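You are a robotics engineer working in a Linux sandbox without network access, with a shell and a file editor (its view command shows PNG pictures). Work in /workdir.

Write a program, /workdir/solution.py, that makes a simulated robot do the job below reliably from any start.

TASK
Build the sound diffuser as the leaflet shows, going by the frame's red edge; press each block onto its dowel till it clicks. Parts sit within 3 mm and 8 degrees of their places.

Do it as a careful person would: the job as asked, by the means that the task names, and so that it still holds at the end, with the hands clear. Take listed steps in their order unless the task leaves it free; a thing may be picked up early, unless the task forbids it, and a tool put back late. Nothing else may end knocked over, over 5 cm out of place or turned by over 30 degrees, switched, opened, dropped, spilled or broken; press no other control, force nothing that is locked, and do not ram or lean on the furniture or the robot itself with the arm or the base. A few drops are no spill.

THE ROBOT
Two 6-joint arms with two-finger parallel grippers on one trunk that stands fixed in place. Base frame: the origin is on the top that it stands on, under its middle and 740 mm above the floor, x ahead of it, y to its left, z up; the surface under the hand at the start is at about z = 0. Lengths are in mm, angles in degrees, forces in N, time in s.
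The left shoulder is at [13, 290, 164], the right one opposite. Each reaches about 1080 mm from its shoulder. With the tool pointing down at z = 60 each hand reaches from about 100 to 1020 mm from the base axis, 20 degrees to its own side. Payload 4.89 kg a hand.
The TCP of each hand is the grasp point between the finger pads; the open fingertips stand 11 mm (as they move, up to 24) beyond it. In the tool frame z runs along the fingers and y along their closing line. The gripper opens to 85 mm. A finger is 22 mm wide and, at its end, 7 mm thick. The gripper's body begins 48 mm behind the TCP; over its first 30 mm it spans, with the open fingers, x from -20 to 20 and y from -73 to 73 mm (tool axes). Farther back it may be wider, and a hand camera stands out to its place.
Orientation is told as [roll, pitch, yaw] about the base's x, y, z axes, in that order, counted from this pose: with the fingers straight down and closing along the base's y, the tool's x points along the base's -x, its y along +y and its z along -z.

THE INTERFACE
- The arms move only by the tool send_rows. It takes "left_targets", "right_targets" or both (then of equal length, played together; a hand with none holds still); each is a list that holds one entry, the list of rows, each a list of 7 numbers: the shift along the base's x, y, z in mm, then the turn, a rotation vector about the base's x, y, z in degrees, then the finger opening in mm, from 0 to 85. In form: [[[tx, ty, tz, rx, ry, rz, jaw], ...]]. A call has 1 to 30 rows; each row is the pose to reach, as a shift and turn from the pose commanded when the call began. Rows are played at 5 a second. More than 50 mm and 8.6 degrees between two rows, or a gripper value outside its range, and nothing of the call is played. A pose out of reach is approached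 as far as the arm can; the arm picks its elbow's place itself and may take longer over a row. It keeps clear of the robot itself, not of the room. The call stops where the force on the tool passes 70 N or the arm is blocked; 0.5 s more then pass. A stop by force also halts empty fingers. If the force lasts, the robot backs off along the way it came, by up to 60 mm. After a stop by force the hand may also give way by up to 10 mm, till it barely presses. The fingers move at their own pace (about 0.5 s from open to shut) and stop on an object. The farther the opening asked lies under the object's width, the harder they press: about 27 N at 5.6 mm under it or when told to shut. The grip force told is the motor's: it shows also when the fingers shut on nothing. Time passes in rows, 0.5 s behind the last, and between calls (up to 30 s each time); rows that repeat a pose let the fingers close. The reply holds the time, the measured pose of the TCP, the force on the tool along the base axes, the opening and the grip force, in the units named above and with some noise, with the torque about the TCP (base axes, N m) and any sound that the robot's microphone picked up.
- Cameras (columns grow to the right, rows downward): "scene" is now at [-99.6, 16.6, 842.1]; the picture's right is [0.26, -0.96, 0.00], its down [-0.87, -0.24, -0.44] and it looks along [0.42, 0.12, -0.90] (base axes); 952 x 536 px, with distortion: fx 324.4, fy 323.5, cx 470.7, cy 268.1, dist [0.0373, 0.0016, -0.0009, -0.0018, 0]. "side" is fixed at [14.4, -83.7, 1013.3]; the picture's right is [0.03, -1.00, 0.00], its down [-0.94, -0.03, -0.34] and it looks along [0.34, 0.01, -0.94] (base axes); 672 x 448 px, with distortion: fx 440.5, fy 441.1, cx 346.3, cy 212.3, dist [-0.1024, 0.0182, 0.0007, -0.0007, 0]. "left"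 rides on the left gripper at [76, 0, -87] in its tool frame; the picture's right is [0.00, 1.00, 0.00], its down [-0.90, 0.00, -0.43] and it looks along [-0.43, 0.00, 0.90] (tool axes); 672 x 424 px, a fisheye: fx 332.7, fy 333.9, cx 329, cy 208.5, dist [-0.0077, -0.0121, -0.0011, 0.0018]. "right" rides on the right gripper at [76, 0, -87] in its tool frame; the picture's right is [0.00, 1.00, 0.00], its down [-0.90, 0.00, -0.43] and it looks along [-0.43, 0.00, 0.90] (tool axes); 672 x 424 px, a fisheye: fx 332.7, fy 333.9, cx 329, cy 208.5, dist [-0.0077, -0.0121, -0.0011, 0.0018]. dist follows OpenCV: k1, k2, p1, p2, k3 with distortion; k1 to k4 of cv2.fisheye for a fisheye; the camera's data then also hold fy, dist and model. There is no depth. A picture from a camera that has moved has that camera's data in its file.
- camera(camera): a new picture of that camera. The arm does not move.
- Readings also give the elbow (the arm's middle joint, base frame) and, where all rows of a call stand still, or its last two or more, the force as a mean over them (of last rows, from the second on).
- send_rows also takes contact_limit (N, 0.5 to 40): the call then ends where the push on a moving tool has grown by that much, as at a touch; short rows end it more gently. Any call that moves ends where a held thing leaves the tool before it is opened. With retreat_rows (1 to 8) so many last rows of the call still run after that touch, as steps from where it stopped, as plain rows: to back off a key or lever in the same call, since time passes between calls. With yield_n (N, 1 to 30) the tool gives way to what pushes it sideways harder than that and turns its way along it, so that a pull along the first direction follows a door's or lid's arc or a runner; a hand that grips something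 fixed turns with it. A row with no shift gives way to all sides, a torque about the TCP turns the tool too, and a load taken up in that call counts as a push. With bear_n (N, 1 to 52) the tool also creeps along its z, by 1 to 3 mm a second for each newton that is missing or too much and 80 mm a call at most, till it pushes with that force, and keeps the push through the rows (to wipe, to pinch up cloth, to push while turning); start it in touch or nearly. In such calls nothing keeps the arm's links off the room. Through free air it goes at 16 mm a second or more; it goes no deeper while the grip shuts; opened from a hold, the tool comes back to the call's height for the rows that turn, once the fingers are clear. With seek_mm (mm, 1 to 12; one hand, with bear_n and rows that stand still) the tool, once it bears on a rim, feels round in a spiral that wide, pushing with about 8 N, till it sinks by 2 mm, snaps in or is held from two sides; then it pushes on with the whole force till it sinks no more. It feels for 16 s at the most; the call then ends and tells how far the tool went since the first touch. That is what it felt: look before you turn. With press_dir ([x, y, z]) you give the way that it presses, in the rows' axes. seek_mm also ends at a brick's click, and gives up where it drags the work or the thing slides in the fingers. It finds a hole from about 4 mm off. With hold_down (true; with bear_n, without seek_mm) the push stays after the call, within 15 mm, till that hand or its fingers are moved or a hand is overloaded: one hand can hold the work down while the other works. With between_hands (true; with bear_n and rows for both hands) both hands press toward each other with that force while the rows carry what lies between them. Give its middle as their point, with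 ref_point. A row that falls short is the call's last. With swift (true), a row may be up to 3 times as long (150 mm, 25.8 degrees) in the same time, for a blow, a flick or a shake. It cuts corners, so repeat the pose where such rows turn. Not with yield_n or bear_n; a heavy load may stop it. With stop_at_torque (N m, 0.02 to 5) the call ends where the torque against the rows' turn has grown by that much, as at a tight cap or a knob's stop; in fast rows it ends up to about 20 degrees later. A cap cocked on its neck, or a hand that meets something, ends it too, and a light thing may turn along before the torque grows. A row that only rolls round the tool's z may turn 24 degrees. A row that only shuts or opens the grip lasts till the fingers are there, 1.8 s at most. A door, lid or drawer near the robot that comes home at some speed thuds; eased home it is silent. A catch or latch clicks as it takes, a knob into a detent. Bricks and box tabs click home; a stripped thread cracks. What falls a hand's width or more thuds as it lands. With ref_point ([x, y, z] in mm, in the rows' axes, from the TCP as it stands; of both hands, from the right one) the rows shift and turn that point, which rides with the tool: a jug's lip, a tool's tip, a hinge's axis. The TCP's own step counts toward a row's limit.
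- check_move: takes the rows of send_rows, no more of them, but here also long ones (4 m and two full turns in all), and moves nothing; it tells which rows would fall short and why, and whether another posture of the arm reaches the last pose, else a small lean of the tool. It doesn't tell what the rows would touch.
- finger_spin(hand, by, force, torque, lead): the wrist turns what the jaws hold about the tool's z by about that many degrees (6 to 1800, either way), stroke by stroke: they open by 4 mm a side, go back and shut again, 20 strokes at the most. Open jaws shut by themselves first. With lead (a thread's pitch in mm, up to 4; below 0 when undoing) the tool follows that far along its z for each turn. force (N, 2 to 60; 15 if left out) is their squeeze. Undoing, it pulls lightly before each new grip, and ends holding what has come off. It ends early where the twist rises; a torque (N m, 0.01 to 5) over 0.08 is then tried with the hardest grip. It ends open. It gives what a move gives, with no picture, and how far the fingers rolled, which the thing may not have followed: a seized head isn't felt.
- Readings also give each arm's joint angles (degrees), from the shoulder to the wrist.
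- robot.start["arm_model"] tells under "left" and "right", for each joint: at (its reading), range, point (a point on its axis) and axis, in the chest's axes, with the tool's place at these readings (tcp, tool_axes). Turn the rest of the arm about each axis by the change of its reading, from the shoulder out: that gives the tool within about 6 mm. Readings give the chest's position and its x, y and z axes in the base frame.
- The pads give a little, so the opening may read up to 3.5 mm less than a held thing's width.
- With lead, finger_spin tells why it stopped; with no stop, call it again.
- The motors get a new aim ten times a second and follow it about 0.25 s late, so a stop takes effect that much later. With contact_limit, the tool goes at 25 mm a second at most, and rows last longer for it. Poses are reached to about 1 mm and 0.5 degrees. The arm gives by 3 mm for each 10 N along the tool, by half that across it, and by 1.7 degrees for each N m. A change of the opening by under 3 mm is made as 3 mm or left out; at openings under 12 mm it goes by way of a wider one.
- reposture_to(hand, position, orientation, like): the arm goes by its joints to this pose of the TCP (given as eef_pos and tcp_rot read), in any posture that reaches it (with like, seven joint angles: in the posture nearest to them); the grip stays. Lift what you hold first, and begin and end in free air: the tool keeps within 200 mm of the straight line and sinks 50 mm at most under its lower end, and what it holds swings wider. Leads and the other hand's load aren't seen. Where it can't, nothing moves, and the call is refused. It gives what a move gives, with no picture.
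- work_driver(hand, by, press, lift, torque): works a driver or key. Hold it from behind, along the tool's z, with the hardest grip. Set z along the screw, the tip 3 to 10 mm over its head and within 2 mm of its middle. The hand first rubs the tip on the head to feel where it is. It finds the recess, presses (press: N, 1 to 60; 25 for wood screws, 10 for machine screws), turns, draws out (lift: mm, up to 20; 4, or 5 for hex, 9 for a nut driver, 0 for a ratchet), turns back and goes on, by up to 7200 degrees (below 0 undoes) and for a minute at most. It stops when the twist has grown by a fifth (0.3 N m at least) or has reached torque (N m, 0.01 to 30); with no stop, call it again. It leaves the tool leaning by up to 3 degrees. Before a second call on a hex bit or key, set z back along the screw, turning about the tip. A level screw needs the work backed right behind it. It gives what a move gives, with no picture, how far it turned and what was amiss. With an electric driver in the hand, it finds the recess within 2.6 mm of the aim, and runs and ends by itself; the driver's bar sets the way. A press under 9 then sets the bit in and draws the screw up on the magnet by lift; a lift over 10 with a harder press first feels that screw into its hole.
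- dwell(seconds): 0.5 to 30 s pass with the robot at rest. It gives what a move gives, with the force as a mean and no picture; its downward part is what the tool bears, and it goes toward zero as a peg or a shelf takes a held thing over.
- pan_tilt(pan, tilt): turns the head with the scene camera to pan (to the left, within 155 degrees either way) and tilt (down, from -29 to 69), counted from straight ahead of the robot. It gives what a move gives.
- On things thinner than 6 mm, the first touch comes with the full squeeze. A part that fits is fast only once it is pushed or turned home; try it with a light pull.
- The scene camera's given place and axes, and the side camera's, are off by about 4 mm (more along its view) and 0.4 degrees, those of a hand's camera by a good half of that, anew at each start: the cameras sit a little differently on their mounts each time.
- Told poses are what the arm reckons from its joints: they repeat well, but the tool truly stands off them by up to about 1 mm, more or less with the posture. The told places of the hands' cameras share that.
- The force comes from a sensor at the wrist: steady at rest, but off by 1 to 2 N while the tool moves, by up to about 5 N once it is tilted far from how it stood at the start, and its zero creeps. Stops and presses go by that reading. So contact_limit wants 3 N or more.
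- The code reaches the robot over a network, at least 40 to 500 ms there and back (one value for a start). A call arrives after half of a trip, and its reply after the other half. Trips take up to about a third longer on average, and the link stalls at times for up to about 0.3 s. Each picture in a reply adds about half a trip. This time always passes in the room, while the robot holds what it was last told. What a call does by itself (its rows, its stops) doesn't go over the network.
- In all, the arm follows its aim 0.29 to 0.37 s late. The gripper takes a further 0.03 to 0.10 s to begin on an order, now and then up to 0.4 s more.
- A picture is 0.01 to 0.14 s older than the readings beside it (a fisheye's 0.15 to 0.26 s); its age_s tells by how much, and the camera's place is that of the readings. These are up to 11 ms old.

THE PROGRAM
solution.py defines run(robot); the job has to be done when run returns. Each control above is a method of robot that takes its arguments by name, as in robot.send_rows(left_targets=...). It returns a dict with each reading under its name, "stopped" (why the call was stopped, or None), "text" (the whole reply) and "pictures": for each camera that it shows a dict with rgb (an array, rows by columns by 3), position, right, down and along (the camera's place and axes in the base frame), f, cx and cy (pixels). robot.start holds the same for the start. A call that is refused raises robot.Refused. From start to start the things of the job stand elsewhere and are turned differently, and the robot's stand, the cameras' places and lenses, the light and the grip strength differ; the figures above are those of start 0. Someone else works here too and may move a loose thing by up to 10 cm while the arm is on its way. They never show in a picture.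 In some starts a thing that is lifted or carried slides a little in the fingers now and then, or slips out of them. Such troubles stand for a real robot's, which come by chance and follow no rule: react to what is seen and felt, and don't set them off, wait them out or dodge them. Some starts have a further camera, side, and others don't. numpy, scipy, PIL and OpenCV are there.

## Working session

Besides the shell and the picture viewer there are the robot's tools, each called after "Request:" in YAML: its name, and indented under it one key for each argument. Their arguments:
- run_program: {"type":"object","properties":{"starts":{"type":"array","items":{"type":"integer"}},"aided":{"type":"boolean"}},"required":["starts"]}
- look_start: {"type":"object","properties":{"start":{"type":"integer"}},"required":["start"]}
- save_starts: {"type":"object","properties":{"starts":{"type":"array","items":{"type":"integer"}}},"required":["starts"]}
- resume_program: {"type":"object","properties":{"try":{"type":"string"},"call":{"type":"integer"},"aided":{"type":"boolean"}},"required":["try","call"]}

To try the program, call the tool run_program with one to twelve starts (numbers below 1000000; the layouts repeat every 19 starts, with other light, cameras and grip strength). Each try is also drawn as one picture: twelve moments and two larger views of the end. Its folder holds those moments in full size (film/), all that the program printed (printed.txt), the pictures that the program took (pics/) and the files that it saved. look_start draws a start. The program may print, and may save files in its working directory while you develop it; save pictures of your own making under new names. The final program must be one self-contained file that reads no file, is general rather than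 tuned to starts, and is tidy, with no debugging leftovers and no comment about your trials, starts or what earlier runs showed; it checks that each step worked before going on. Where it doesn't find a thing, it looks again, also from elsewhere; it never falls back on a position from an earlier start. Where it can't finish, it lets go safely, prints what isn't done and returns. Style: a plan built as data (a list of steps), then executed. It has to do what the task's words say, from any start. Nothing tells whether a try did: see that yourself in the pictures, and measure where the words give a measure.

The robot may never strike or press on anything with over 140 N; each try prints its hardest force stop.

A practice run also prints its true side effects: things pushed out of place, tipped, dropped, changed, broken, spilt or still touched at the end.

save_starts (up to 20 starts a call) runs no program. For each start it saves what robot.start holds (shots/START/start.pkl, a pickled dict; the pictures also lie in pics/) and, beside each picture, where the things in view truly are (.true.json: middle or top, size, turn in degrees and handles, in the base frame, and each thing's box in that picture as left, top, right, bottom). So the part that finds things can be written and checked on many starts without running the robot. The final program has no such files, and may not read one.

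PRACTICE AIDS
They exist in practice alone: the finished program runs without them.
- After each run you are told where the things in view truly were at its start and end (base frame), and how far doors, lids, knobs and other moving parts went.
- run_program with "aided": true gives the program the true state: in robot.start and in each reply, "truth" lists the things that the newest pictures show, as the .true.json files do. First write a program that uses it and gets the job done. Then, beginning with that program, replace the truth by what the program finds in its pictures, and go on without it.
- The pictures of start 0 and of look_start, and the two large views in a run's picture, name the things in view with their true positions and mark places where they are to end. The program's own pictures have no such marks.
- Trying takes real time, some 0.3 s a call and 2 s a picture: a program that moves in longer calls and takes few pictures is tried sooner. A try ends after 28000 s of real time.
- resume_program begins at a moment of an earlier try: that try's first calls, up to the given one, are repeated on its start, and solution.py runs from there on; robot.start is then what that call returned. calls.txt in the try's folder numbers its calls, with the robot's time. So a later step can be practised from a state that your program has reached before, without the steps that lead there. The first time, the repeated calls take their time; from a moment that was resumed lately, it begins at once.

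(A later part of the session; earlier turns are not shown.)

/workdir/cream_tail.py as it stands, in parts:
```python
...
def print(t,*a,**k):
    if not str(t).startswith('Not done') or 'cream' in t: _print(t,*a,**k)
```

```bash
cd /workdir && cat src/p3_see.py
```

```text
# ---------------------------------------------------------------- pictures

UNKNOWN, MAT, BOARD, PAPER, RED, CREAM, ORANGE, TEAL, BROWN = range(9)
SOLID = (PAPER, RED, CREAM, ORANGE, TEAL, BROWN)
MOUNT_SLACK = np.array([2.5, 2.5, 4.0, 0.25, 0.25, 0.25])
PLAIN_END, BORED_END = 1.75, 2.6


@dataclass(eq=False)
class Camera:
    """What is learnt about a camera: how it truly sits on its mount, and how it shows the mat."""
    mount: np.ndarray = field(default_factory=lambda: np.eye(4))
    mat: np.ndarray = None


def colour_labels(rgb, camera):
    """Sorts the pixels by redness, blueness and brightness, each counted from the green mat's."""
    logs = np.log(cv2.GaussianBlur(rgb, (0, 0), 0.8) + 8)
    tone = np.stack([logs[..., 0] - logs[..., 1], logs[..., 2] - logs[..., 1], logs.mean(-1)], -1)
    few = tone[::3, ::3].reshape(-1, 3)
    if camera.mat is None:
        camera.mat = np.median(few[(few[:, 0] < -0.1) & (few[:, 1] < 0.03) & (few[:, 2] > 4.1)], 0)
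    green = few[(np.abs(few[:, :2] - camera.mat[:2]) < 0.05).all(1) & (few[:, 2] > 4.1)]
    mat = np.median(green, 0) if len(green) > 0.04 * len(few) else camera.mat
    red, blue, light = np.moveaxis(tone - mat, -1, 0)
    rules = [(light < -1.9, UNKNOWN),
             ((red - 0.7 * blue < -0.115) & (red < -0.02), TEAL),
             ((red + 0.5 * np.abs(blue) < 0.125) & (light < -1.1), UNKNOWN),
             (red + 0.5 * np.abs(blue) < 0.125, MAT),
             ((red > 0.63) & (blue > -0.1), RED),
             ((red < 0.35) & (blue > 0.05) & (light < -0.15), BOARD),
             ((red < 0.35) & (blue > 0.05), PAPER),
             ((red < 0.25) & (light < -1.25), UNKNOWN),
             ((red + 0.4 * blue < 0.315) & (red < 0.47) & (light > -0.7), CREAM),
             ((red - blue > 0.92) | (light > 0.02), ORANGE)]
    return np.select(*zip(*rules), default=BROWN).astype(np.uint8)


def told_pose(picture):
    pose = shift(*picture["position"])
    pose[:3, :3] = np.transpose([picture["right"], picture["down"], picture["along"]])
    return pose


class View:
    """A picture with its camera's geometry and a colour label for each pixel. told is the camera's nominal pose."""

    def __init__(self, picture, camera, told):
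        self.camera, self.told = camera, told
        self.rgb = np.asarray(picture["rgb"], np.float32)
        self.labels = colour_labels(self.rgb, camera)
        self.focal = np.array([picture["f"], picture.get("fy", picture["f"])])
        self.centre = np.array([picture["cx"], picture["cy"]])
        self.dist = np.append(picture.get("dist", []), np.zeros(5))[:5]
        self.fisheye = picture.get("model") == "fisheye"

    @property
    def pose(self):
        return self.told @ self.camera.mount

    @property
    def eye(self):
        return self.pose[:3, 3]

    def project(self, points):
        pose, k = self.pose, self.dist
        x, y, z = np.moveaxis((points - pose[:3, 3]) @ pose[:3, :3], -1, 0)
        if self.fisheye:
            radius = np.hypot(x, y) + 1e-9
            angle = np.arctan2(radius, z)
            gain = angle * np.polyval([k[3], k[2], k[1], k[0], 1], angle ** 2) / radius
            u, v, sharp = x * gain, y * gain, angle < 1.02
        else:
            x, y, sharp = x / np.maximum(z, 1), y / np.maximum(z, 1), z > 1
            square = x * x + y * y
            gain = np.polyval([k[4], k[1], k[0], 1], square)
            u = x * gain + 2 * k[2] * x * y + k[3] * (square + 2 * x * x)
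            v = y * gain + 2 * k[3] * x * y + k[2] * (square + 2 * y * y)
        return np.where(sharp[..., None], np.stack([u, v], -1) * self.focal + self.centre, -9.0)

    def labels_at(self, pixels):
        height, width = self.labels.shape
        u, v = np.moveaxis(np.rint(np.clip(pixels, -1, 9999)).astype(int), -1, 0)
        inside = (u >= 0) & (u < width) & (v >= 0) & (v < height)
        return np.where(inside, self.labels[v * inside, u * inside], UNKNOWN)

    def colours_at(self, pixels):
        if not pixels.size:
            return np.zeros(pixels.shape[:-1] + (3,))
        grid = pixels.reshape(len(pixels), -1, 2).astype(np.float32)
        colours = cv2.remap(self.rgb, grid, None, cv2.INTER_CUBIC, borderMode=cv2.BORDER_REPLICATE)
        return colours.reshape(pixels.shape[:-1] + (3,))

    def blank(self, boxes, balls, radii):
        """Marks as unknown the pixels that show these parts of the robot."""
        height, width = self.labels.shape
        v, u = np.mgrid[1.5:height:4, 1.5:width:4]
        pixels = np.stack([u, v], -1).reshape(-1, 1, 2)
        matrix = np.array([[self.focal[0], 0, self.centre[0]], [0, self.focal[1], self.centre[1]], [0, 0, 1]])
        undistort = cv2.fisheye.undistortPoints if self.fisheye else cv2.undistortPoints
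        flat = undistort(pixels, matrix, self.dist[:4] if self.fisheye else self.dist)[:, 0]
        rays = unit(np.column_stack([flat, np.ones(len(flat))])) @ self.pose[:3, :3].T
        away = balls - self.eye
        grazing = np.sqrt(np.maximum((away ** 2).sum(1) - radii ** 2, 0))
        covered = (rays @ away.T > grazing).any(1) | hidden(self.eye, self.eye + 300 * rays, boxes)
        mask = cv2.resize(covered.reshape(v.shape).astype(np.uint8), (width, height),
                          interpolation=cv2.INTER_NEAREST)
        self.labels[mask > 0] = UNKNOWN


# ---------------------------------------------------------------- models of the things

WIDTH = 45.0
HEIGHTS = {"cream": 40.0, "orange": 68.0, "teal": 96.0, "brown": 124.0}
SHADES = {"cream": (CREAM, PAPER), "orange": (ORANGE, CREAM), "teal": (TEAL,), "brown": (BROWN, ORANGE)}
FRAME_HALF, TRAY_HALF, PITCH, DOWEL_RADIUS = 90.0, 70.0, 46.0, 5.0
FLOOR_TOP, RIM_TOP, DOWEL_TOP, BOARD_TOP = 15.0, 23.0, 35.0, 8.0
SHEET_HALF, SHEET_LENGTH, SHEET_LEAN = 210.0, 297.0, 27.0


def box_edges(box, pace):
    """Points along a box's edges, with the edge's direction and the normals of its two faces."""
    pose, half = box
    rows = []
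    for axis, sides in itertools.product(range(3), itertools.product((-1, 1), repeat=2)):
        faces = np.delete(np.eye(3), axis, 0) * np.array(sides)[:, None]
        for along in np.linspace(3 - half[axis], half[axis] - 3, int(2 * half[axis] / pace)):
            point = (faces * half).sum(0) + np.eye(3)[axis] * along
            rows.append([apply(pose, point), pose[:3, axis], *(faces @ pose[:3, :3].T)])
    return np.array(rows)


class Thing:
    """A rigid thing. Its parts are boxes, the first one its body; riders are things fixed to it.

    slack is how far its pose may be off, as a shift and a turn; pose is None while it is not found.
    """

    def __init__(self, name, shades, parts, slack, pace, inner_edges=()):
        self.name, self.shades, self.parts = name, shades, parts
        outer_edges = box_edges(parts[0], pace)
        self.edges = np.array([*outer_edges, *inner_edges])
        self.outer = np.arange(len(self.edges)) < len(outer_edges)
        self.slack = np.array(slack, float)
        self.pose = None
        self.riders = []

    def move(self, pose):
        self.pose = pose
        for rider in self.riders:
            rider.pose = None if pose is None else pose @ rider.seat

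    def boxes(self):
        return [(self.pose @ pose, half) for pose, half in self.parts]

    def resembles(self, other):
        return bool(set(self.shades) & set(other.shades))


class Block(Thing):
    """Its origin is its middle. Once bore_known is set, its z runs from the bored end to the top."""

    def __init__(self, colour):
        self.colour, self.height = colour, HEIGHTS[colour]
        self.half = np.array([WIDTH, WIDTH, self.height]) / 2
        super().__init__(f"{colour} block", SHADES[colour], [(np.eye(4), self.half)], [8] * 6, 5.0)
        self.bore_known = False
        self.seat = None
        self.handled = 0
        self.pressed = self.clicked = False

    @property
    def upright(self):
        return self.pose[2, 2] > 0.85

    def width_in(self, in_hand):
        """Its size between the fingers when it has this pose from the tool."""
        return 2 * self.half[np.abs(in_hand[1, :3]).argmax()]


def new_frame():
    """Its origin is under its middle, on the table; its x points away from the red edge."""
    outer = (-FRAME_HALF, FRAME_HALF)
    dowels = [span(*np.add.outer(np.multiply(step.place, PITCH), (-DOWEL_RADIUS, DOWEL_RADIUS)), (0, DOWEL_TOP))
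              for step in PLAN]
    rim = [[TRAY_HALF * out + along * np.cross(Z, out) + RIM_TOP * Z, np.cross(Z, out), Z, -out]
           for out in (X, Y, -X, -Y) for along in np.arange(-63, 64, 7)]
    return Thing("frame", (CREAM, PAPER, RED), [span(outer, outer, (0, RIM_TOP))] + dowels,
                 [15, 15, 0.03, 0.01, 0.01, 8], 7.0, rim)


def new_leaflet():
    """Its origin is the middle of its lower edge; its x points away from the reader."""
    across, (ridge_x, _, ridge_z) = (-SHEET_HALF, SHEET_HALF), apply(turn(Y, SHEET_LEAN), SHEET_LENGTH * Z)
    pose, half = span((0, 1), across, (0, SHEET_LENGTH))
    parts = [(turn(Y, SHEET_LEAN) @ pose, half), span((ridge_x, ridge_x + 62), across, (0, ridge_z))]
    return Thing("leaflet", (PAPER, CREAM), parts, [20, 20, 0.3, 0.05, 0.05, 5], 14.0)


def bodies(things, but=None):
    return [thing.boxes()[0] for thing in things if thing is not but and thing.pose is not None]


# ---------------------------------------------------------------- fitting models to pictures

def visible_edges(view, thing, others):
    """Edge points in sight, with their directions along and across, mm per pixel and outline flags."""
    points = apply(thing.pose, thing.edges[:, 0])
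    along, first, second = np.moveaxis(thing.edges[:, 1:] @ thing.pose[:3, :3].T, 1, 0)
    sight = view.eye - points
    facing = np.stack([(unit(sight) * first).sum(1), (unit(sight) * second).sum(1)])
    across = np.cross(unit(sight), along)
    keep = (facing.max(0) > 0.03) & (np.linalg.norm(across, axis=1) > 0.25)
    keep &= (facing.min(0) < 0) | (facing.min(0) > 0.15)
    keep &= view.labels_at(view.project(points)) != UNKNOWN
    keep[keep] = ~hidden(view.eye, (points + 3 * unit(sight))[keep], bodies(others, thing))
    across = unit(across) * np.sign((across * (first + second)).sum(1))[:, None]
    scale = np.linalg.norm(sight, axis=1) / view.focal[0]
    outline = thing.outer & (facing.min(0) < 0)
    return points[keep], along[keep], across[keep], scale[keep, None], outline[keep]


def visible_outline(view, thing, others):
    """Outline points in sight, their ways out, mm per pixel, and whether no thing of like colour lies beyond."""
    points, _, across, scale, outline = visible_edges(view, thing, others)
    beyond = view.eye + 3 * (points + across * (1.5 + 1.5 * scale) - view.eye)
    alike = bodies([other for other in others if thing.resembles(other)], thing)
    return points[outline], across[outline], scale[outline], ~hidden(view.eye, beyond[outline], alike)


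def colour_offsets(view, thing, others, reach):
    """Edge points, pixels per mm across them, and how many pixels off the thing's colour ends (or NaN)."""
    points, across, scale, distinct = visible_outline(view, thing, others)
    ticks = np.arange(-reach - 3.0, reach + 4.0)
    labels = view.labels_at(view.project(points[:, None] + (across * scale)[:, None] * ticks[:, None]))
    own, other = np.isin(labels, thing.shades), ~np.isin(labels, thing.shades + (UNKNOWN,))
    match = sum((own if k < 3 else other)[:, k:k - 5 or None] for k in range(6))
    marks = ticks[2:-3] + 0.5
    best = (match - 1.5 * np.abs(marks) / reach).argmax(1)
    good = distinct & (distinct.sum() > len(points) / 2) & (match[np.arange(len(best)), best] >= 5)
    return points, across / scale, np.where(good, marks[best], np.nan)


def contrast_offsets(view, thing, others, reach):
    """As colour_offsets, but for the steepest change in the picture, to a fraction of a pixel."""
    points, along, across, scale, _ = visible_edges(view, thing, others)
    ticks = np.arange(-reach - 1.0, reach + 1.1, 0.5)
    grid = (ticks[:, None, None] * (across * scale)[:, None, None]
            + np.array([-1.5, 0, 1.5])[:, None] * (along * scale)[:, None, None])
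    colours = view.colours_at(view.project(points[:, None, None] + grid)).mean(2)
    slope = np.linalg.norm(colours[:, 2:] - colours[:, :-2], axis=-1)
    marks, left, middle, right = ticks[2:-2], slope[:, :-2], slope[:, 1:-1], slope[:, 2:]
    merit = middle * ((middle >= left) & (middle > right)) * np.exp(-0.5 * (marks / reach) ** 2)
    peaks = marks + 0.25 * (right - left) / np.maximum(2 * middle - left - right, 1e-3)
    best = np.arange(len(points)), merit.argmax(1)
    return points, across / scale, np.where(merit[best] > 6, peaks[best], np.nan)


def motion_terms(points, gains, origin):
    """Pixels of edge movement for each mm and each degree that the points move about the origin."""
    return np.hstack([gains, np.radians(np.cross(points - origin, gains))])


def fit(things, views, reaches, others=(), cameras=(), slack=None):
    """Moves the things, and the cameras on their mounts, till the edges match the pictures.

    There is one round for each of reaches, which tells within how many pixels an edge is sought.
    """
    anchors = [thing.pose for thing in things] + [np.eye(4)] * len(cameras)
    weights = np.concatenate([thing.slack if slack is None else slack for thing in things]
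                             + [MOUNT_SLACK] * len(cameras)) ** -2.0
    parts = [(index, part) for index, thing in enumerate(things) for part in [thing] + thing.riders]
    everything = dict.fromkeys([part for _, part in parts] + list(others))
    for reach in reaches:
        measure = colour_offsets if reach > 3 else contrast_offsets
        terms, offsets = [], []
        for (index, part), view in itertools.product(parts, views):
            points, gains, offset = measure(view, part, everything, reach)
            term = np.zeros((len(points), len(anchors), 6))
            term[:, index] = motion_terms(points, gains, things[index].pose[:3, 3])
            if view.camera in cameras:
                term[:, len(things) + cameras.index(view.camera)] = -motion_terms(
                    apply(inverse(view.pose), points), gains @ view.pose[:3, :3], 0)
            terms.append(term.reshape(-1, len(weights))[np.isfinite(offset)])
            offsets.append(offset[np.isfinite(offset)])
        terms, offsets = np.vstack(terms), np.concatenate(offsets)
        poses = [thing.pose for thing in things] + [camera.mount for camera in cameras]
        back = np.concatenate([step_between(pose, anchor) for pose, anchor in zip(poses, anchors)])
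        step = np.zeros(len(weights))
        for spread in (0.8, 0.5, 0.3):
            trust = 0.3 / (1 + ((offsets - terms @ step) / (spread * reach)) ** 2)
            step = np.linalg.solve(terms.T @ (terms * trust[:, None]) + np.diag(weights),
                                   terms.T @ (offsets * trust) + weights * back)
        poses = [nudged(pose, part) for pose, part in zip(poses, step.reshape(-1, 6))]
        for thing, pose in zip(things, poses):
            thing.move(pose)
        for camera, pose in zip(cameras, poses[len(things):]):
            camera.mount = pose


def sharpness(thing, views, others=(), within=1.2):
    """The share of the edge points in sight that have an edge of the picture within so many pixels."""
    offsets = np.concatenate([contrast_offsets(view, part, others, 3)[2]
                              for view in views for part in [thing] + thing.riders])
    return (np.abs(offsets) < within).sum() / (len(offsets) + 5)


def support(thing, views, others):
    """The share of the outline in sight that has the thing's colour inside it and not outside."""
    agree = judged = 0
    for view in views:
        points, across, scale, distinct = visible_outline(view, thing, others)
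        across *= 1.5 + 1.5 * scale
        inner, outer = (view.labels_at(view.project(points + side * across)) for side in (-1, 1))
        clear = distinct & (inner != UNKNOWN) & ~hidden(view.eye, points - across, bodies(others, thing))
        agree += (clear & np.isin(inner, thing.shades) & ~np.isin(outer, thing.shades)).sum()
        judged += clear.sum()
    return agree / (judged + 5)


def credence(thing, views, others):
    """How well the pictures bear out the thing's pose, from 0 to 1: by colour and edges, or by edges alone."""
    sharp = sharpness(thing, views, others, 2.0)
    return max((support(thing, views, others) + sharp) / 2, sharp - 0.16)


def has_moved(thing, view, others):
    """Whether the picture shows the table where the thing should hide it, and lacks its edges."""
    pose, half = thing.boxes()[0]
    grid = np.array(list(itertools.product(np.linspace(-1, 1, 5), repeat=3))) * np.maximum(half - 5, 0)
    points = apply(pose, grid)
    labels = view.labels_at(view.project(points[~hidden(view.eye, points, bodies(others, thing))]))
    table = np.isin(labels, (MAT, BOARD) if isinstance(thing, Block) else (MAT,))
    return table.sum() > 0.2 * (labels != UNKNOWN).sum() + 10 and sharpness(thing, [view], others, 2.0) < 0.55


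def best_fit(thing, guesses, views, reaches, others=(), slack=None):
    """Fits from each guess and keeps the sharpest result, the earlier when in doubt. Gives its sharpness."""
    trials = []
    for guess in guesses:
        thing.move(guess)
        fit([thing], views, reaches, others, slack=slack)
        trials.append((sharpness(thing, views, others), thing.pose))
    best = np.argmax([merit - 0.04 * index for index, (merit, _) in enumerate(trials)])
    thing.move(trials[best][1])
    return trials[best][0]


def choose_axis(block, views, others):
    """A block that is nearly a cube may have its axis any of three ways: takes the one that fits best."""
    if abs(block.height - WIDTH) < 10:
        expected = block.pose[:3, 2] if block.bore_known else Z
        guesses = sorted((block.pose, block.pose @ turn(X, 90), block.pose @ turn(Y, 90)),
                         key=lambda pose: -abs(pose[:3, 2] @ expected))
        best_fit(block, guesses, views, (5, 3, 2, 2), others)
        block.bore_known = block.bore_known and block.pose[:3, 2] @ expected > 0.7
    if block.pose[2, 2] < 0 and not block.bore_known:
        block.pose = block.pose @ turn(X, 180)


def measure_in_hand(block, view, tool):
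    """Fits the held block, which can slide and swing between the pads. Gives the fit's sharpness."""
    local = copy.copy(view)
    local.told, local.rgb = inverse(tool) @ view.told, cv2.GaussianBlur(view.rgb, (0, 0), 1.5)
    block.pose = inverse(tool) @ block.pose
    points, _, across, scale, _ = visible_edges(local, block, [])
    sides = [apply(inverse(block.pose), points + side * across * scale) for side in (-2.5, 2.5)]

    def contrast(poses):
        inner, outer = (local.colours_at(local.project(apply_each(poses, side))) for side in sides)
        return np.sqrt(np.minimum(np.linalg.norm(inner - outer, axis=-1), 40)).sum(1)

    guesses = [block.pose] + [search(block.pose, [7, 0.3, 7, 0, swing, 0], contrast) for swing in (0, 6)]
    local.rgb = view.rgb
    merit = best_fit(block, guesses, [local], (3, 3, 2, 2), slack=[4, 1.5, 4, 0.5, 1.2, 0.5])
    block.pose = tool @ block.pose
    return merit


def hole_contrast(block, end, view, others):
    """How much more uneven the middle of an end is than the face round it; None if it is not well in sight."""
    ticks = np.arange(-13.0, 13.1)
    u, v = (axis.ravel() for axis in np.meshgrid(ticks, ticks))
    points = apply(block.pose, np.column_stack([u, v, np.full(len(u), end * block.height / 2)]))
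    sight, pixels = view.eye - points.mean(0), view.project(points)
    in_sight = (view.labels_at(pixels) != UNKNOWN) | (np.hypot(u, v) < 8)
    if (unit(sight) @ block.pose[:3, 2] * end < 0.5 or np.linalg.norm(sight) > 280 or in_sight.mean() < 0.9
            or hidden(view.eye, points, bodies(others, block)).any()):
        return None
    light = cv2.GaussianBlur(np.log(view.colours_at(pixels[None])[0].mean(1) + 12).reshape(len(ticks), -1), (0, 0), 1.0)
    slope = np.hypot(*np.gradient(light)).ravel()
    radius = np.hypot(u, v)
    return np.percentile(slope[radius < 7], 75) / (np.percentile(slope[radius > 9], 75) + 0.004)


def read_bore(block, view, others):
    """Notes which end is bored, if the picture tells. Tells whether the block's z had to be turned round."""
    for end in (1, -1):
        contrast = hole_contrast(block, end, view, others)
        if contrast is not None and not PLAIN_END < contrast < BORED_END:
            block.bore_known = True
            if (contrast >= BORED_END) == (end == 1):
                block.pose = block.pose @ turn(X, 180)
                return True
    return False
```

```bash
cd /workdir && cat src/p5_find.py
```

```text
# ---------------------------------------------------------------- finding the things

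CELL = 7.0
GROUND = np.stack(np.meshgrid(np.arange(-100, 800, CELL), np.arange(-650, 700, CELL), 0.0, indexing="ij"), -1)[:, :, 0]
LEVELS = np.arange(CELL, 190, CELL)
TABLE = span((-900, 900), (-900, 900), (-100, 0))
CREDIBLE, CONVINCING = 0.68, 0.78


def votes_at(points, views):
    """For each label, the number of pictures that show it at each point: (labels, points)."""
    votes = np.zeros((BROWN + 1, len(points)), np.float32)
    for view in views:
        votes[view.labels_at(view.project(points)), np.arange(len(points))] += 1
    votes[UNKNOWN] = 0
    return votes


def ground_votes(views, height=0.0):
    return votes_at((GROUND + height * Z).reshape(-1, 3), views).reshape(-1, *GROUND.shape[:2])


def share(votes, shades):
    return votes[list(shades)].sum(0) / (votes.sum(0) + 1)


def likeness(votes, shades):
    """Near 1 where all pictures show these shades; below 0 where they see past to the table."""
    return share(votes, shades) - 2 * share(votes, (MAT, BOARD))


def best_place(layers, yaws):
    """Slides and turns a pattern over the table; each layer is (map, x range, y range). Gives merit and pose."""
    reach = int(max(np.hypot(np.abs(xs).max(), np.abs(ys).max()) for _, xs, ys in layers) / CELL) + 1
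    ticks = np.arange(-reach, reach + 1) * CELL
    offsets = np.stack(np.meshgrid(ticks, ticks, 0.0, indexing="ij"), -1)[:, :, 0]
    best = (-np.inf, None)
    for yaw in yaws:
        local, merit = apply(turn(Z, -yaw), offsets), 0
        for chart, *ranges in layers:
            kernel = np.prod([np.clip(0.5 + np.minimum(local[..., k] - low, high - local[..., k]) / CELL, 0, 1)
                              for k, (low, high) in enumerate(ranges)], 0)
            merit = merit + cv2.filter2D(chart, -1, kernel / kernel.sum(), borderType=cv2.BORDER_CONSTANT)
        cell = np.unravel_index(merit.argmax(), merit.shape)
        if merit[cell] > best[0]:
            best = (merit[cell], shift(*GROUND[cell]) @ turn(Z, yaw))
    return best


def cells_of(points):
    """Row, column and level of each point in the grid of voxels, as fractions."""
    return np.moveaxis((points - GROUND[0, 0] - LEVELS[0] * Z) / CELL, -1, 0)


class Hull:
    """The space over the table that no picture sees through, and what each picture shows at it."""

    def __init__(self, views, area, leaflet):
        cells = np.argwhere(np.repeat(area[..., None], len(LEVELS), 2))
        points = GROUND[cells[:, 0], cells[:, 1]] + np.outer(LEVELS[cells[:, 2]], Z)
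        through = np.zeros(len(points))
        for view in views:
            left = through < 3
            through[left] += np.isin(view.labels_at(view.project(points[left])), (MAT, BOARD))
        self.views, self.cells, self.points = views, cells[through < 3], points[through < 3]
        self.labels = np.array([view.labels_at(view.project(self.points)) for view in views])
        self.looks = (self.labels != UNKNOWN).sum(0) + 1
        for view, labels in zip(views, self.labels):
            solid = np.nonzero(labels > BOARD)[0]
            behind = self.behind(view, self.points[solid])
            on_table = ndimage.map_coordinates(area, cells_of(behind)[:2], order=0)
            labels[solid[~on_table | hidden(view.eye, behind, bodies([leaflet]))]] = UNKNOWN

    @staticmethod
    def behind(view, points):
        """Where the lines of sight to the points meet the table's plane."""
        return view.eye + (points - view.eye) * view.eye[2] / np.maximum(view.eye[2] - points[:, 2:], 1)

    def likeness(self, shades, known, discount):
        """How like these shades each voxel is. What known things account for counts less by discount."""
        votes = np.isin(self.labels, shades).astype(np.float32)
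        screens = bodies([thing for thing in known if set(shades) & set(thing.shades)])
        for view, vote in zip(self.views, votes):
            vote[vote > 0] -= discount * hidden(view.eye, self.behind(view, self.points[vote > 0]), screens)
        alike = (votes.sum(0) - 2 * np.isin(self.labels, (MAT, BOARD)).sum(0)) / self.looks
        likely = np.nonzero(alike > 0)[0]
        taken = stacked([box for thing in known for box in thing.boxes()])
        alike[likely[point_gaps(self.points[likely], taken).min(1) < 2]] = -1
        values = np.full(GROUND.shape[:2] + LEVELS.shape, -1.0, np.float32)
        values[tuple(self.cells.T)] = np.maximum(alike, -1)
        return values


def resting_guesses(block, values):
    """The likeliest standing pose and lying pose of the block on the table or on a board."""
    guesses = []
    for length, height, tip in ((WIDTH, block.height, 0), (block.height, WIDTH, 90)):
        chart = values[..., LEVELS < height + 2].mean(-1)
        layers = [(chart, (-length / 2, length / 2), (-WIDTH / 2, WIDTH / 2))]
        merit, pose = best_place(layers, np.arange(0, 90 + tip, 7.5))
        if merit > 0.05:
            guesses.append(raised(pose, height / 2 + 6) @ turn(Y, tip))
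    return guesses


def free_guesses(block, values, centre):
    """Poses near the centre, at any height and slant, in which the block fills space of its colour."""
    ticks = [np.linspace(3 - half, half - 3, int(half / 6)) for half in block.half]
    inside = np.array(list(itertools.product(*ticks)))

    def filling(poses):
        cells = cells_of(apply_each(poses, inside))
        return ndimage.map_coordinates(values, cells, order=1, mode="grid-constant", cval=-1).mean(1)

    starts = [shift(*centre) @ turn(Z, yaw) @ turn(Y, tip)
              for tip, yaw in ((0, 0), *itertools.product((65,), range(0, 360, 60)))]
    return [search(start, [10, 10, 10, 18, 18, 18], filling) for start in starts]


def edge_chart(view, known):
    """The edges in a picture that no known thing accounts for, as complex numbers of twice their angle."""
    down, right = np.gradient(cv2.GaussianBlur(view.rgb, (0, 0), 1.0).mean(-1))
    along = 1j * right - down
    taken = (view.labels == UNKNOWN).astype(np.uint8)
    for thing in known:
        for pixel in view.project(visible_edges(view, thing, known)[0]):
            cv2.circle(taken, np.rint(pixel).astype(int).tolist(), 5, 1, -1)
    chart = along ** 2 / (np.abs(along) ** 2 + 6) * (1 - taken)
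    return np.dstack([cv2.GaussianBlur(part, (0, 0), 2.5) for part in (chart.real, chart.imag)]).astype(np.float32)


def edge_guesses(block, frame, views, known):
    """Poses on the frame in which the block's edges meet edges in the pictures, whatever the colours."""
    views = sorted(views, key=lambda view: np.linalg.norm(view.eye - frame.pose[:3, 3]))[:8]
    charts, taken = [edge_chart(view, known) for view in views], stacked(bodies(known))
    marks, along, *faces = np.moveaxis(box_edges(block.parts[0], 1.0)[7::15], 1, 0)

    def meeting(poses):
        merit = np.minimum(box_gaps(poses, block.half, taken).min(1) + 9, 0)
        for view, chart in zip(views, charts):
            sight = apply_each(inverse(poses), view.eye[None]) - marks
            facing = np.max([(sight * face).sum(-1) > 0 for face in faces], 0)
            pixels, ahead = (view.project(apply_each(poses, points)) for points in (marks, marks + along))
            found = cv2.remap(chart, pixels.astype(np.float32), None, cv2.INTER_NEAREST) @ [1, 1j]
            merit += (facing * (found * (unit(ahead - pixels) @ [1, -1j]) ** 2).real).sum(1)
        return merit

    ticks = np.arange(-FRAME_HALF + 15, FRAME_HALF, 30)
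    starts = [frame.pose @ shift(x, y, DOWEL_TOP + 18) for x, y in itertools.product(ticks, ticks)]
    poses = np.array([search(start, [12, 12, 9, 35, 35, 35], meeting) for start in starts])
    return poses[np.argsort(-meeting(poses))[:5]]


class Scene:
    """What the pictures have shown: the things, the table's area and where its mat is bare."""

    def __init__(self):
        self.frame, self.leaflet = new_frame(), new_leaflet()
        self.blocks = [Block(step.colour) for step in PLAN]
        self.area = np.zeros(GROUND.shape[:2], bool)
        self.bare = np.zeros(GROUND.shape[:2], bool)
        self.certain = False

    def things(self):
        return [thing for thing in (self.frame, self.leaflet, *self.blocks) if thing.pose is not None]

    def loose(self):
        return [block for block in self.blocks if block.seat is None]

    def movable(self):
        return [self.frame, self.leaflet, *self.loose()]

    def missing(self):
        return [thing for thing in self.movable() if thing.pose is None]

    def boxes(self, but=None):
        return [box for thing in self.things() if thing is not but for box in thing.boxes()]

    def update(self, views, cameras):
        """Keeps the things that the pictures confirm and seeks the others; calibrates the cameras given."""
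        self.map_table(views)
        for thing in self.movable():
            if thing.pose is not None:
                fit([thing], views, (6, 3, 2), self.things())
                self.keep_if_credible(thing, views)
        if self.frame.pose is None:
            self.seek_frame(views, cameras)
        if self.leaflet.pose is None:
            self.seek_leaflet(views)
        if self.frame.pose is not None and self.missing():
            hull = Hull(views, self.area, self.leaflet)
            tall_first = sorted(self.loose(), key=lambda block: -block.height)
            for colour_blind, freely, block in itertools.product((False, True), (False, True), tall_first):
                if block.pose is None:
                    self.seek_block(block, hull, views, freely, colour_blind)
            for block in tall_first:
                if block.pose is None:
                    self.seek_on_frame(block, views)
        self.certain = not self.missing()
        if self.certain:
            fit([self.frame] + self.loose(), views, (4, 3, 3, 2, 2), self.things(), cameras)
            for block in self.loose():
                choose_axis(block, views, self.things())

    def keep_if_credible(self, thing, views):
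        if credence(thing, views, self.things()) < (0.45 if thing is self.leaflet else CREDIBLE):
            thing.move(None)

    def map_table(self, views):
        votes = ground_votes(views)
        self.bare = np.where(votes.sum(0) > 1, share(votes, (MAT,)) > 0.45, self.bare)
        _, parts, stats, _ = cv2.connectedComponentsWithStats(ndimage.binary_opening(self.bare).astype(np.uint8))
        large = (np.isin(parts, 1 + np.nonzero(stats[1:, cv2.CC_STAT_AREA] > 400)[0]) | self.area).astype(np.uint8)
        if large.any():
            self.area = cv2.fillConvexPoly(large, cv2.convexHull(cv2.findNonZero(large)), 1) > 0

    def seek_frame(self, views, cameras):
        votes, across = ground_votes(views, RIM_TOP - 4), (-FRAME_HALF, FRAME_HALF)
        layers = [(likeness(votes, (RED,)) * self.area, (-FRAME_HALF, -TRAY_HALF), across),
                  (likeness(votes, (CREAM, ORANGE, TEAL, BROWN)), (-TRAY_HALF, FRAME_HALF), across),
                  (likeness(votes, (CREAM,)), (TRAY_HALF, FRAME_HALF), across)]
        self.frame.move(best_place(layers, np.arange(0, 360, 4))[1])
        fit([self.frame], views, (14, 8, 5), self.things())
        fit([self.frame], views, (6, 4, 3, 2), self.things(), cameras)
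        self.keep_if_credible(self.frame, views)
        if self.frame.pose is None:
            for camera in cameras:
                camera.mount = np.eye(4)

    def seek_leaflet(self, views):
        votes, across = ground_votes(views), (-SHEET_HALF, SHEET_HALF)
        layers = [(share(votes, (PAPER, CREAM)) * self.area, (0, 120), across),
                  (-share(votes, (MAT,)), (0, 20), across),
                  (share(votes, (MAT, BOARD)) * self.area / 2, (-20, 0), across)]
        self.leaflet.move(best_place(layers, np.arange(-60, 61, 2))[1])
        fit([self.leaflet], views, (20, 12, 8, 5, 3, 2), self.things())
        self.keep_if_credible(self.leaflet, views)

    def seek_block(self, block, hull, views, freely, colour_blind):
        """Tries the likeliest spots of the block's colour: as it would rest on the table, or freely.

        Shade and gloss can hide a colour; colour_blind tries any spots that no known thing accounts for.
        """
        others, trials = self.things(), []
        block.shades = SOLID if colour_blind else SHADES[block.colour]
        values = hull.likeness(SOLID if colour_blind else block.shades[:1], others, 0.3 if freely else 1.0)
        taken = stacked(self.boxes() + [TABLE])
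        for _ in range(2 if freely else 4):
            smooth = ndimage.uniform_filter(values, 5, mode="nearest")
            row, column, level = np.unravel_index(smooth.argmax(), smooth.shape)
            centre = GROUND[row, column] + LEVELS[level] * Z
            reach = np.linalg.norm(GROUND - GROUND[row, column], axis=-1)[..., None] - block.height
            near = np.where(reach < 15, values, np.float32(-1))
            for guess in free_guesses(block, near, centre) if freely else resting_guesses(block, near):
                block.move(guess)
                fit([block], views, (10, 6, 4, 3, 2, 2), others)
                if box_gaps(block.pose[None], block.half, taken).min() > -10:
                    trials.append((credence(block, views, others), block.pose))
            merit, pose = max(trials, key=lambda trial: trial[0], default=(0, None))
            if merit > CONVINCING:
                break
            values = np.where(reach < 0, np.float32(-1), values)
        block.shades, block.bore_known = SHADES[block.colour], False
        block.move(pose if merit > (CONVINCING if colour_blind else CREDIBLE) else None)

    def seek_on_frame(self, block, views):
        """A pale block that has fallen onto the pale frame shows only by its edges."""
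        others = self.things()
        for guess in edge_guesses(block, self.frame, views, others):
            if block.pose is None:
                block.move(guess)
                fit([block], views, (3, 3, 2, 2), others)
                choose_axis(block, views, others)
                self.keep_if_credible(block, views)

    def bare_at(self, points):
        return ndimage.map_coordinates(self.bare, cells_of(points)[:2], order=0)

    def on_mat(self, block, poses):
        """Whether the block has nothing but bare mat under and round it in each of the poses."""
        marks = np.array(list(itertools.product((-1, 0, 1), repeat=3))) * (block.half + 10)
        return self.bare_at(apply_each(poses, marks)).all(1)

    def can_slide(self, block, way):
        """Whether the block can slide by this shift without meeting a thing or the edge of a board."""
        poses = np.array([block.pose] + line(block.pose, shift(*way) @ block.pose, CELL))
        gaps = box_gaps(poses, block.half, stacked(self.boxes(but=block) + HEAD_POST))
        bare = self.bare_at(apply_each(poses, np.array(list(itertools.product((-1, 1), repeat=3))) * (block.half - 14)))
        return (gaps > np.minimum(gaps[0], 4) - 2).all() and not (bare[:-1] & ~bare[1:]).any()

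    def spots(self, block):
        """Places on the bare mat that are well away from the table's edges and from the other things."""
        roomy = (ndimage.distance_transform_edt(self.bare) * CELL > 40) & (
            ndimage.distance_transform_edt(self.area) * CELL > 110)
        points = GROUND[::5, ::5][roomy[::5, ::5]]
        gaps = point_gaps(points + 10 * Z, stacked(self.boxes(but=block))).min(1)
        return points[(gaps > 85) & (points[:, 0] > 150)]
```

```bash
cd /workdir && python3 -m pyflakes lib.py 2>&1 | head; awk 'length>120 {print FILENAME": "FNR": "length}' src/p*.py; python3 - <<'E'
import ast,re,collections
src=open('lib.py').read(); t=ast.parse(src)
names=collections.Counter(re.findall(r'[A-Za-z_]\w*',src))
for n in ast.walk(t):
    if isinstance(n,(ast.FunctionDef,ast.ClassDef)) and names[n.name]<2: print('unused def',n.name)
    if isinstance(n,ast.Name) and isinstance(n.ctx,ast.Store) and names[n.id]<2: print('unused name',n.id,n.lineno)
    if isinstance(n,ast.Attribute) and isinstance(n.ctx,ast.Store) and names[n.attr]<2: print('unused attr',n.attr)
    if isinstance(n,ast.alias) and names[(n.asname or n.name).split('.')[0]]<2: print('unused import',n.name)
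for f in ast.walk(t):
    if isinstance(f,ast.FunctionDef):
        loads={n.id for n in ast.walk(f) if isinstance(n,ast.Name) and isinstance(n.ctx,ast.Load)}
        for n in ast.walk(f):
            if isinstance(n,ast.Name) and isinstance(n.ctx,ast.Store) and n.id not in loads and n.id!='_': print('local unused',f.name,n.id)
        for a in f.args.args:
            if a.arg not in loads and a.arg!='self': print('arg unused',f.name,a.arg)
        if not ast.get_docstring(f) and len(f.body)>5: print('no doc',f.name)
E
grep -n "#" lib.py | grep -v -- "----"; grep -n "read_bore" lib.py
```

```text
python3.13: No module named pyflakes
src/p6_plan.py: 86: 121
src/p6_plan.py: 119: 121
src/p6_plan.py: 223: 122
src/p6_plan.py: 247: 122
src/p7_work.py: 265: 124
unused def run
unused name INVERTED 1128
no doc __init__
no doc __init__
no doc __init__
no doc __init__
no doc __init__
no doc seek_frame
no doc picture
19:# The leaflet's steps. A place is (row, column) as seen from the red edge: rows count away from
20:# that edge and columns to the left, both from the middle of the frame.
175:# What the fingers close on must stay out of the space between their knuckles (tool frame).
1121:# Detours for the middle of a way, in joint angles.
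1127:# The postures in which a block can rest, best first, as the tilt of its axis.
1364:# Tool poses for a survey, as (x, y, z, yaw) of the left hand; the right hand's are mirrored about y = 50.
1369:# Where a block is aimed from its seat, attempt by attempt, and how hard it is then pressed.
675:def read_bore(block, view, others):
1465:            read_bore(block, view, self.scene.things())
1481:        read_bore(block, view, self.scene.things())
```

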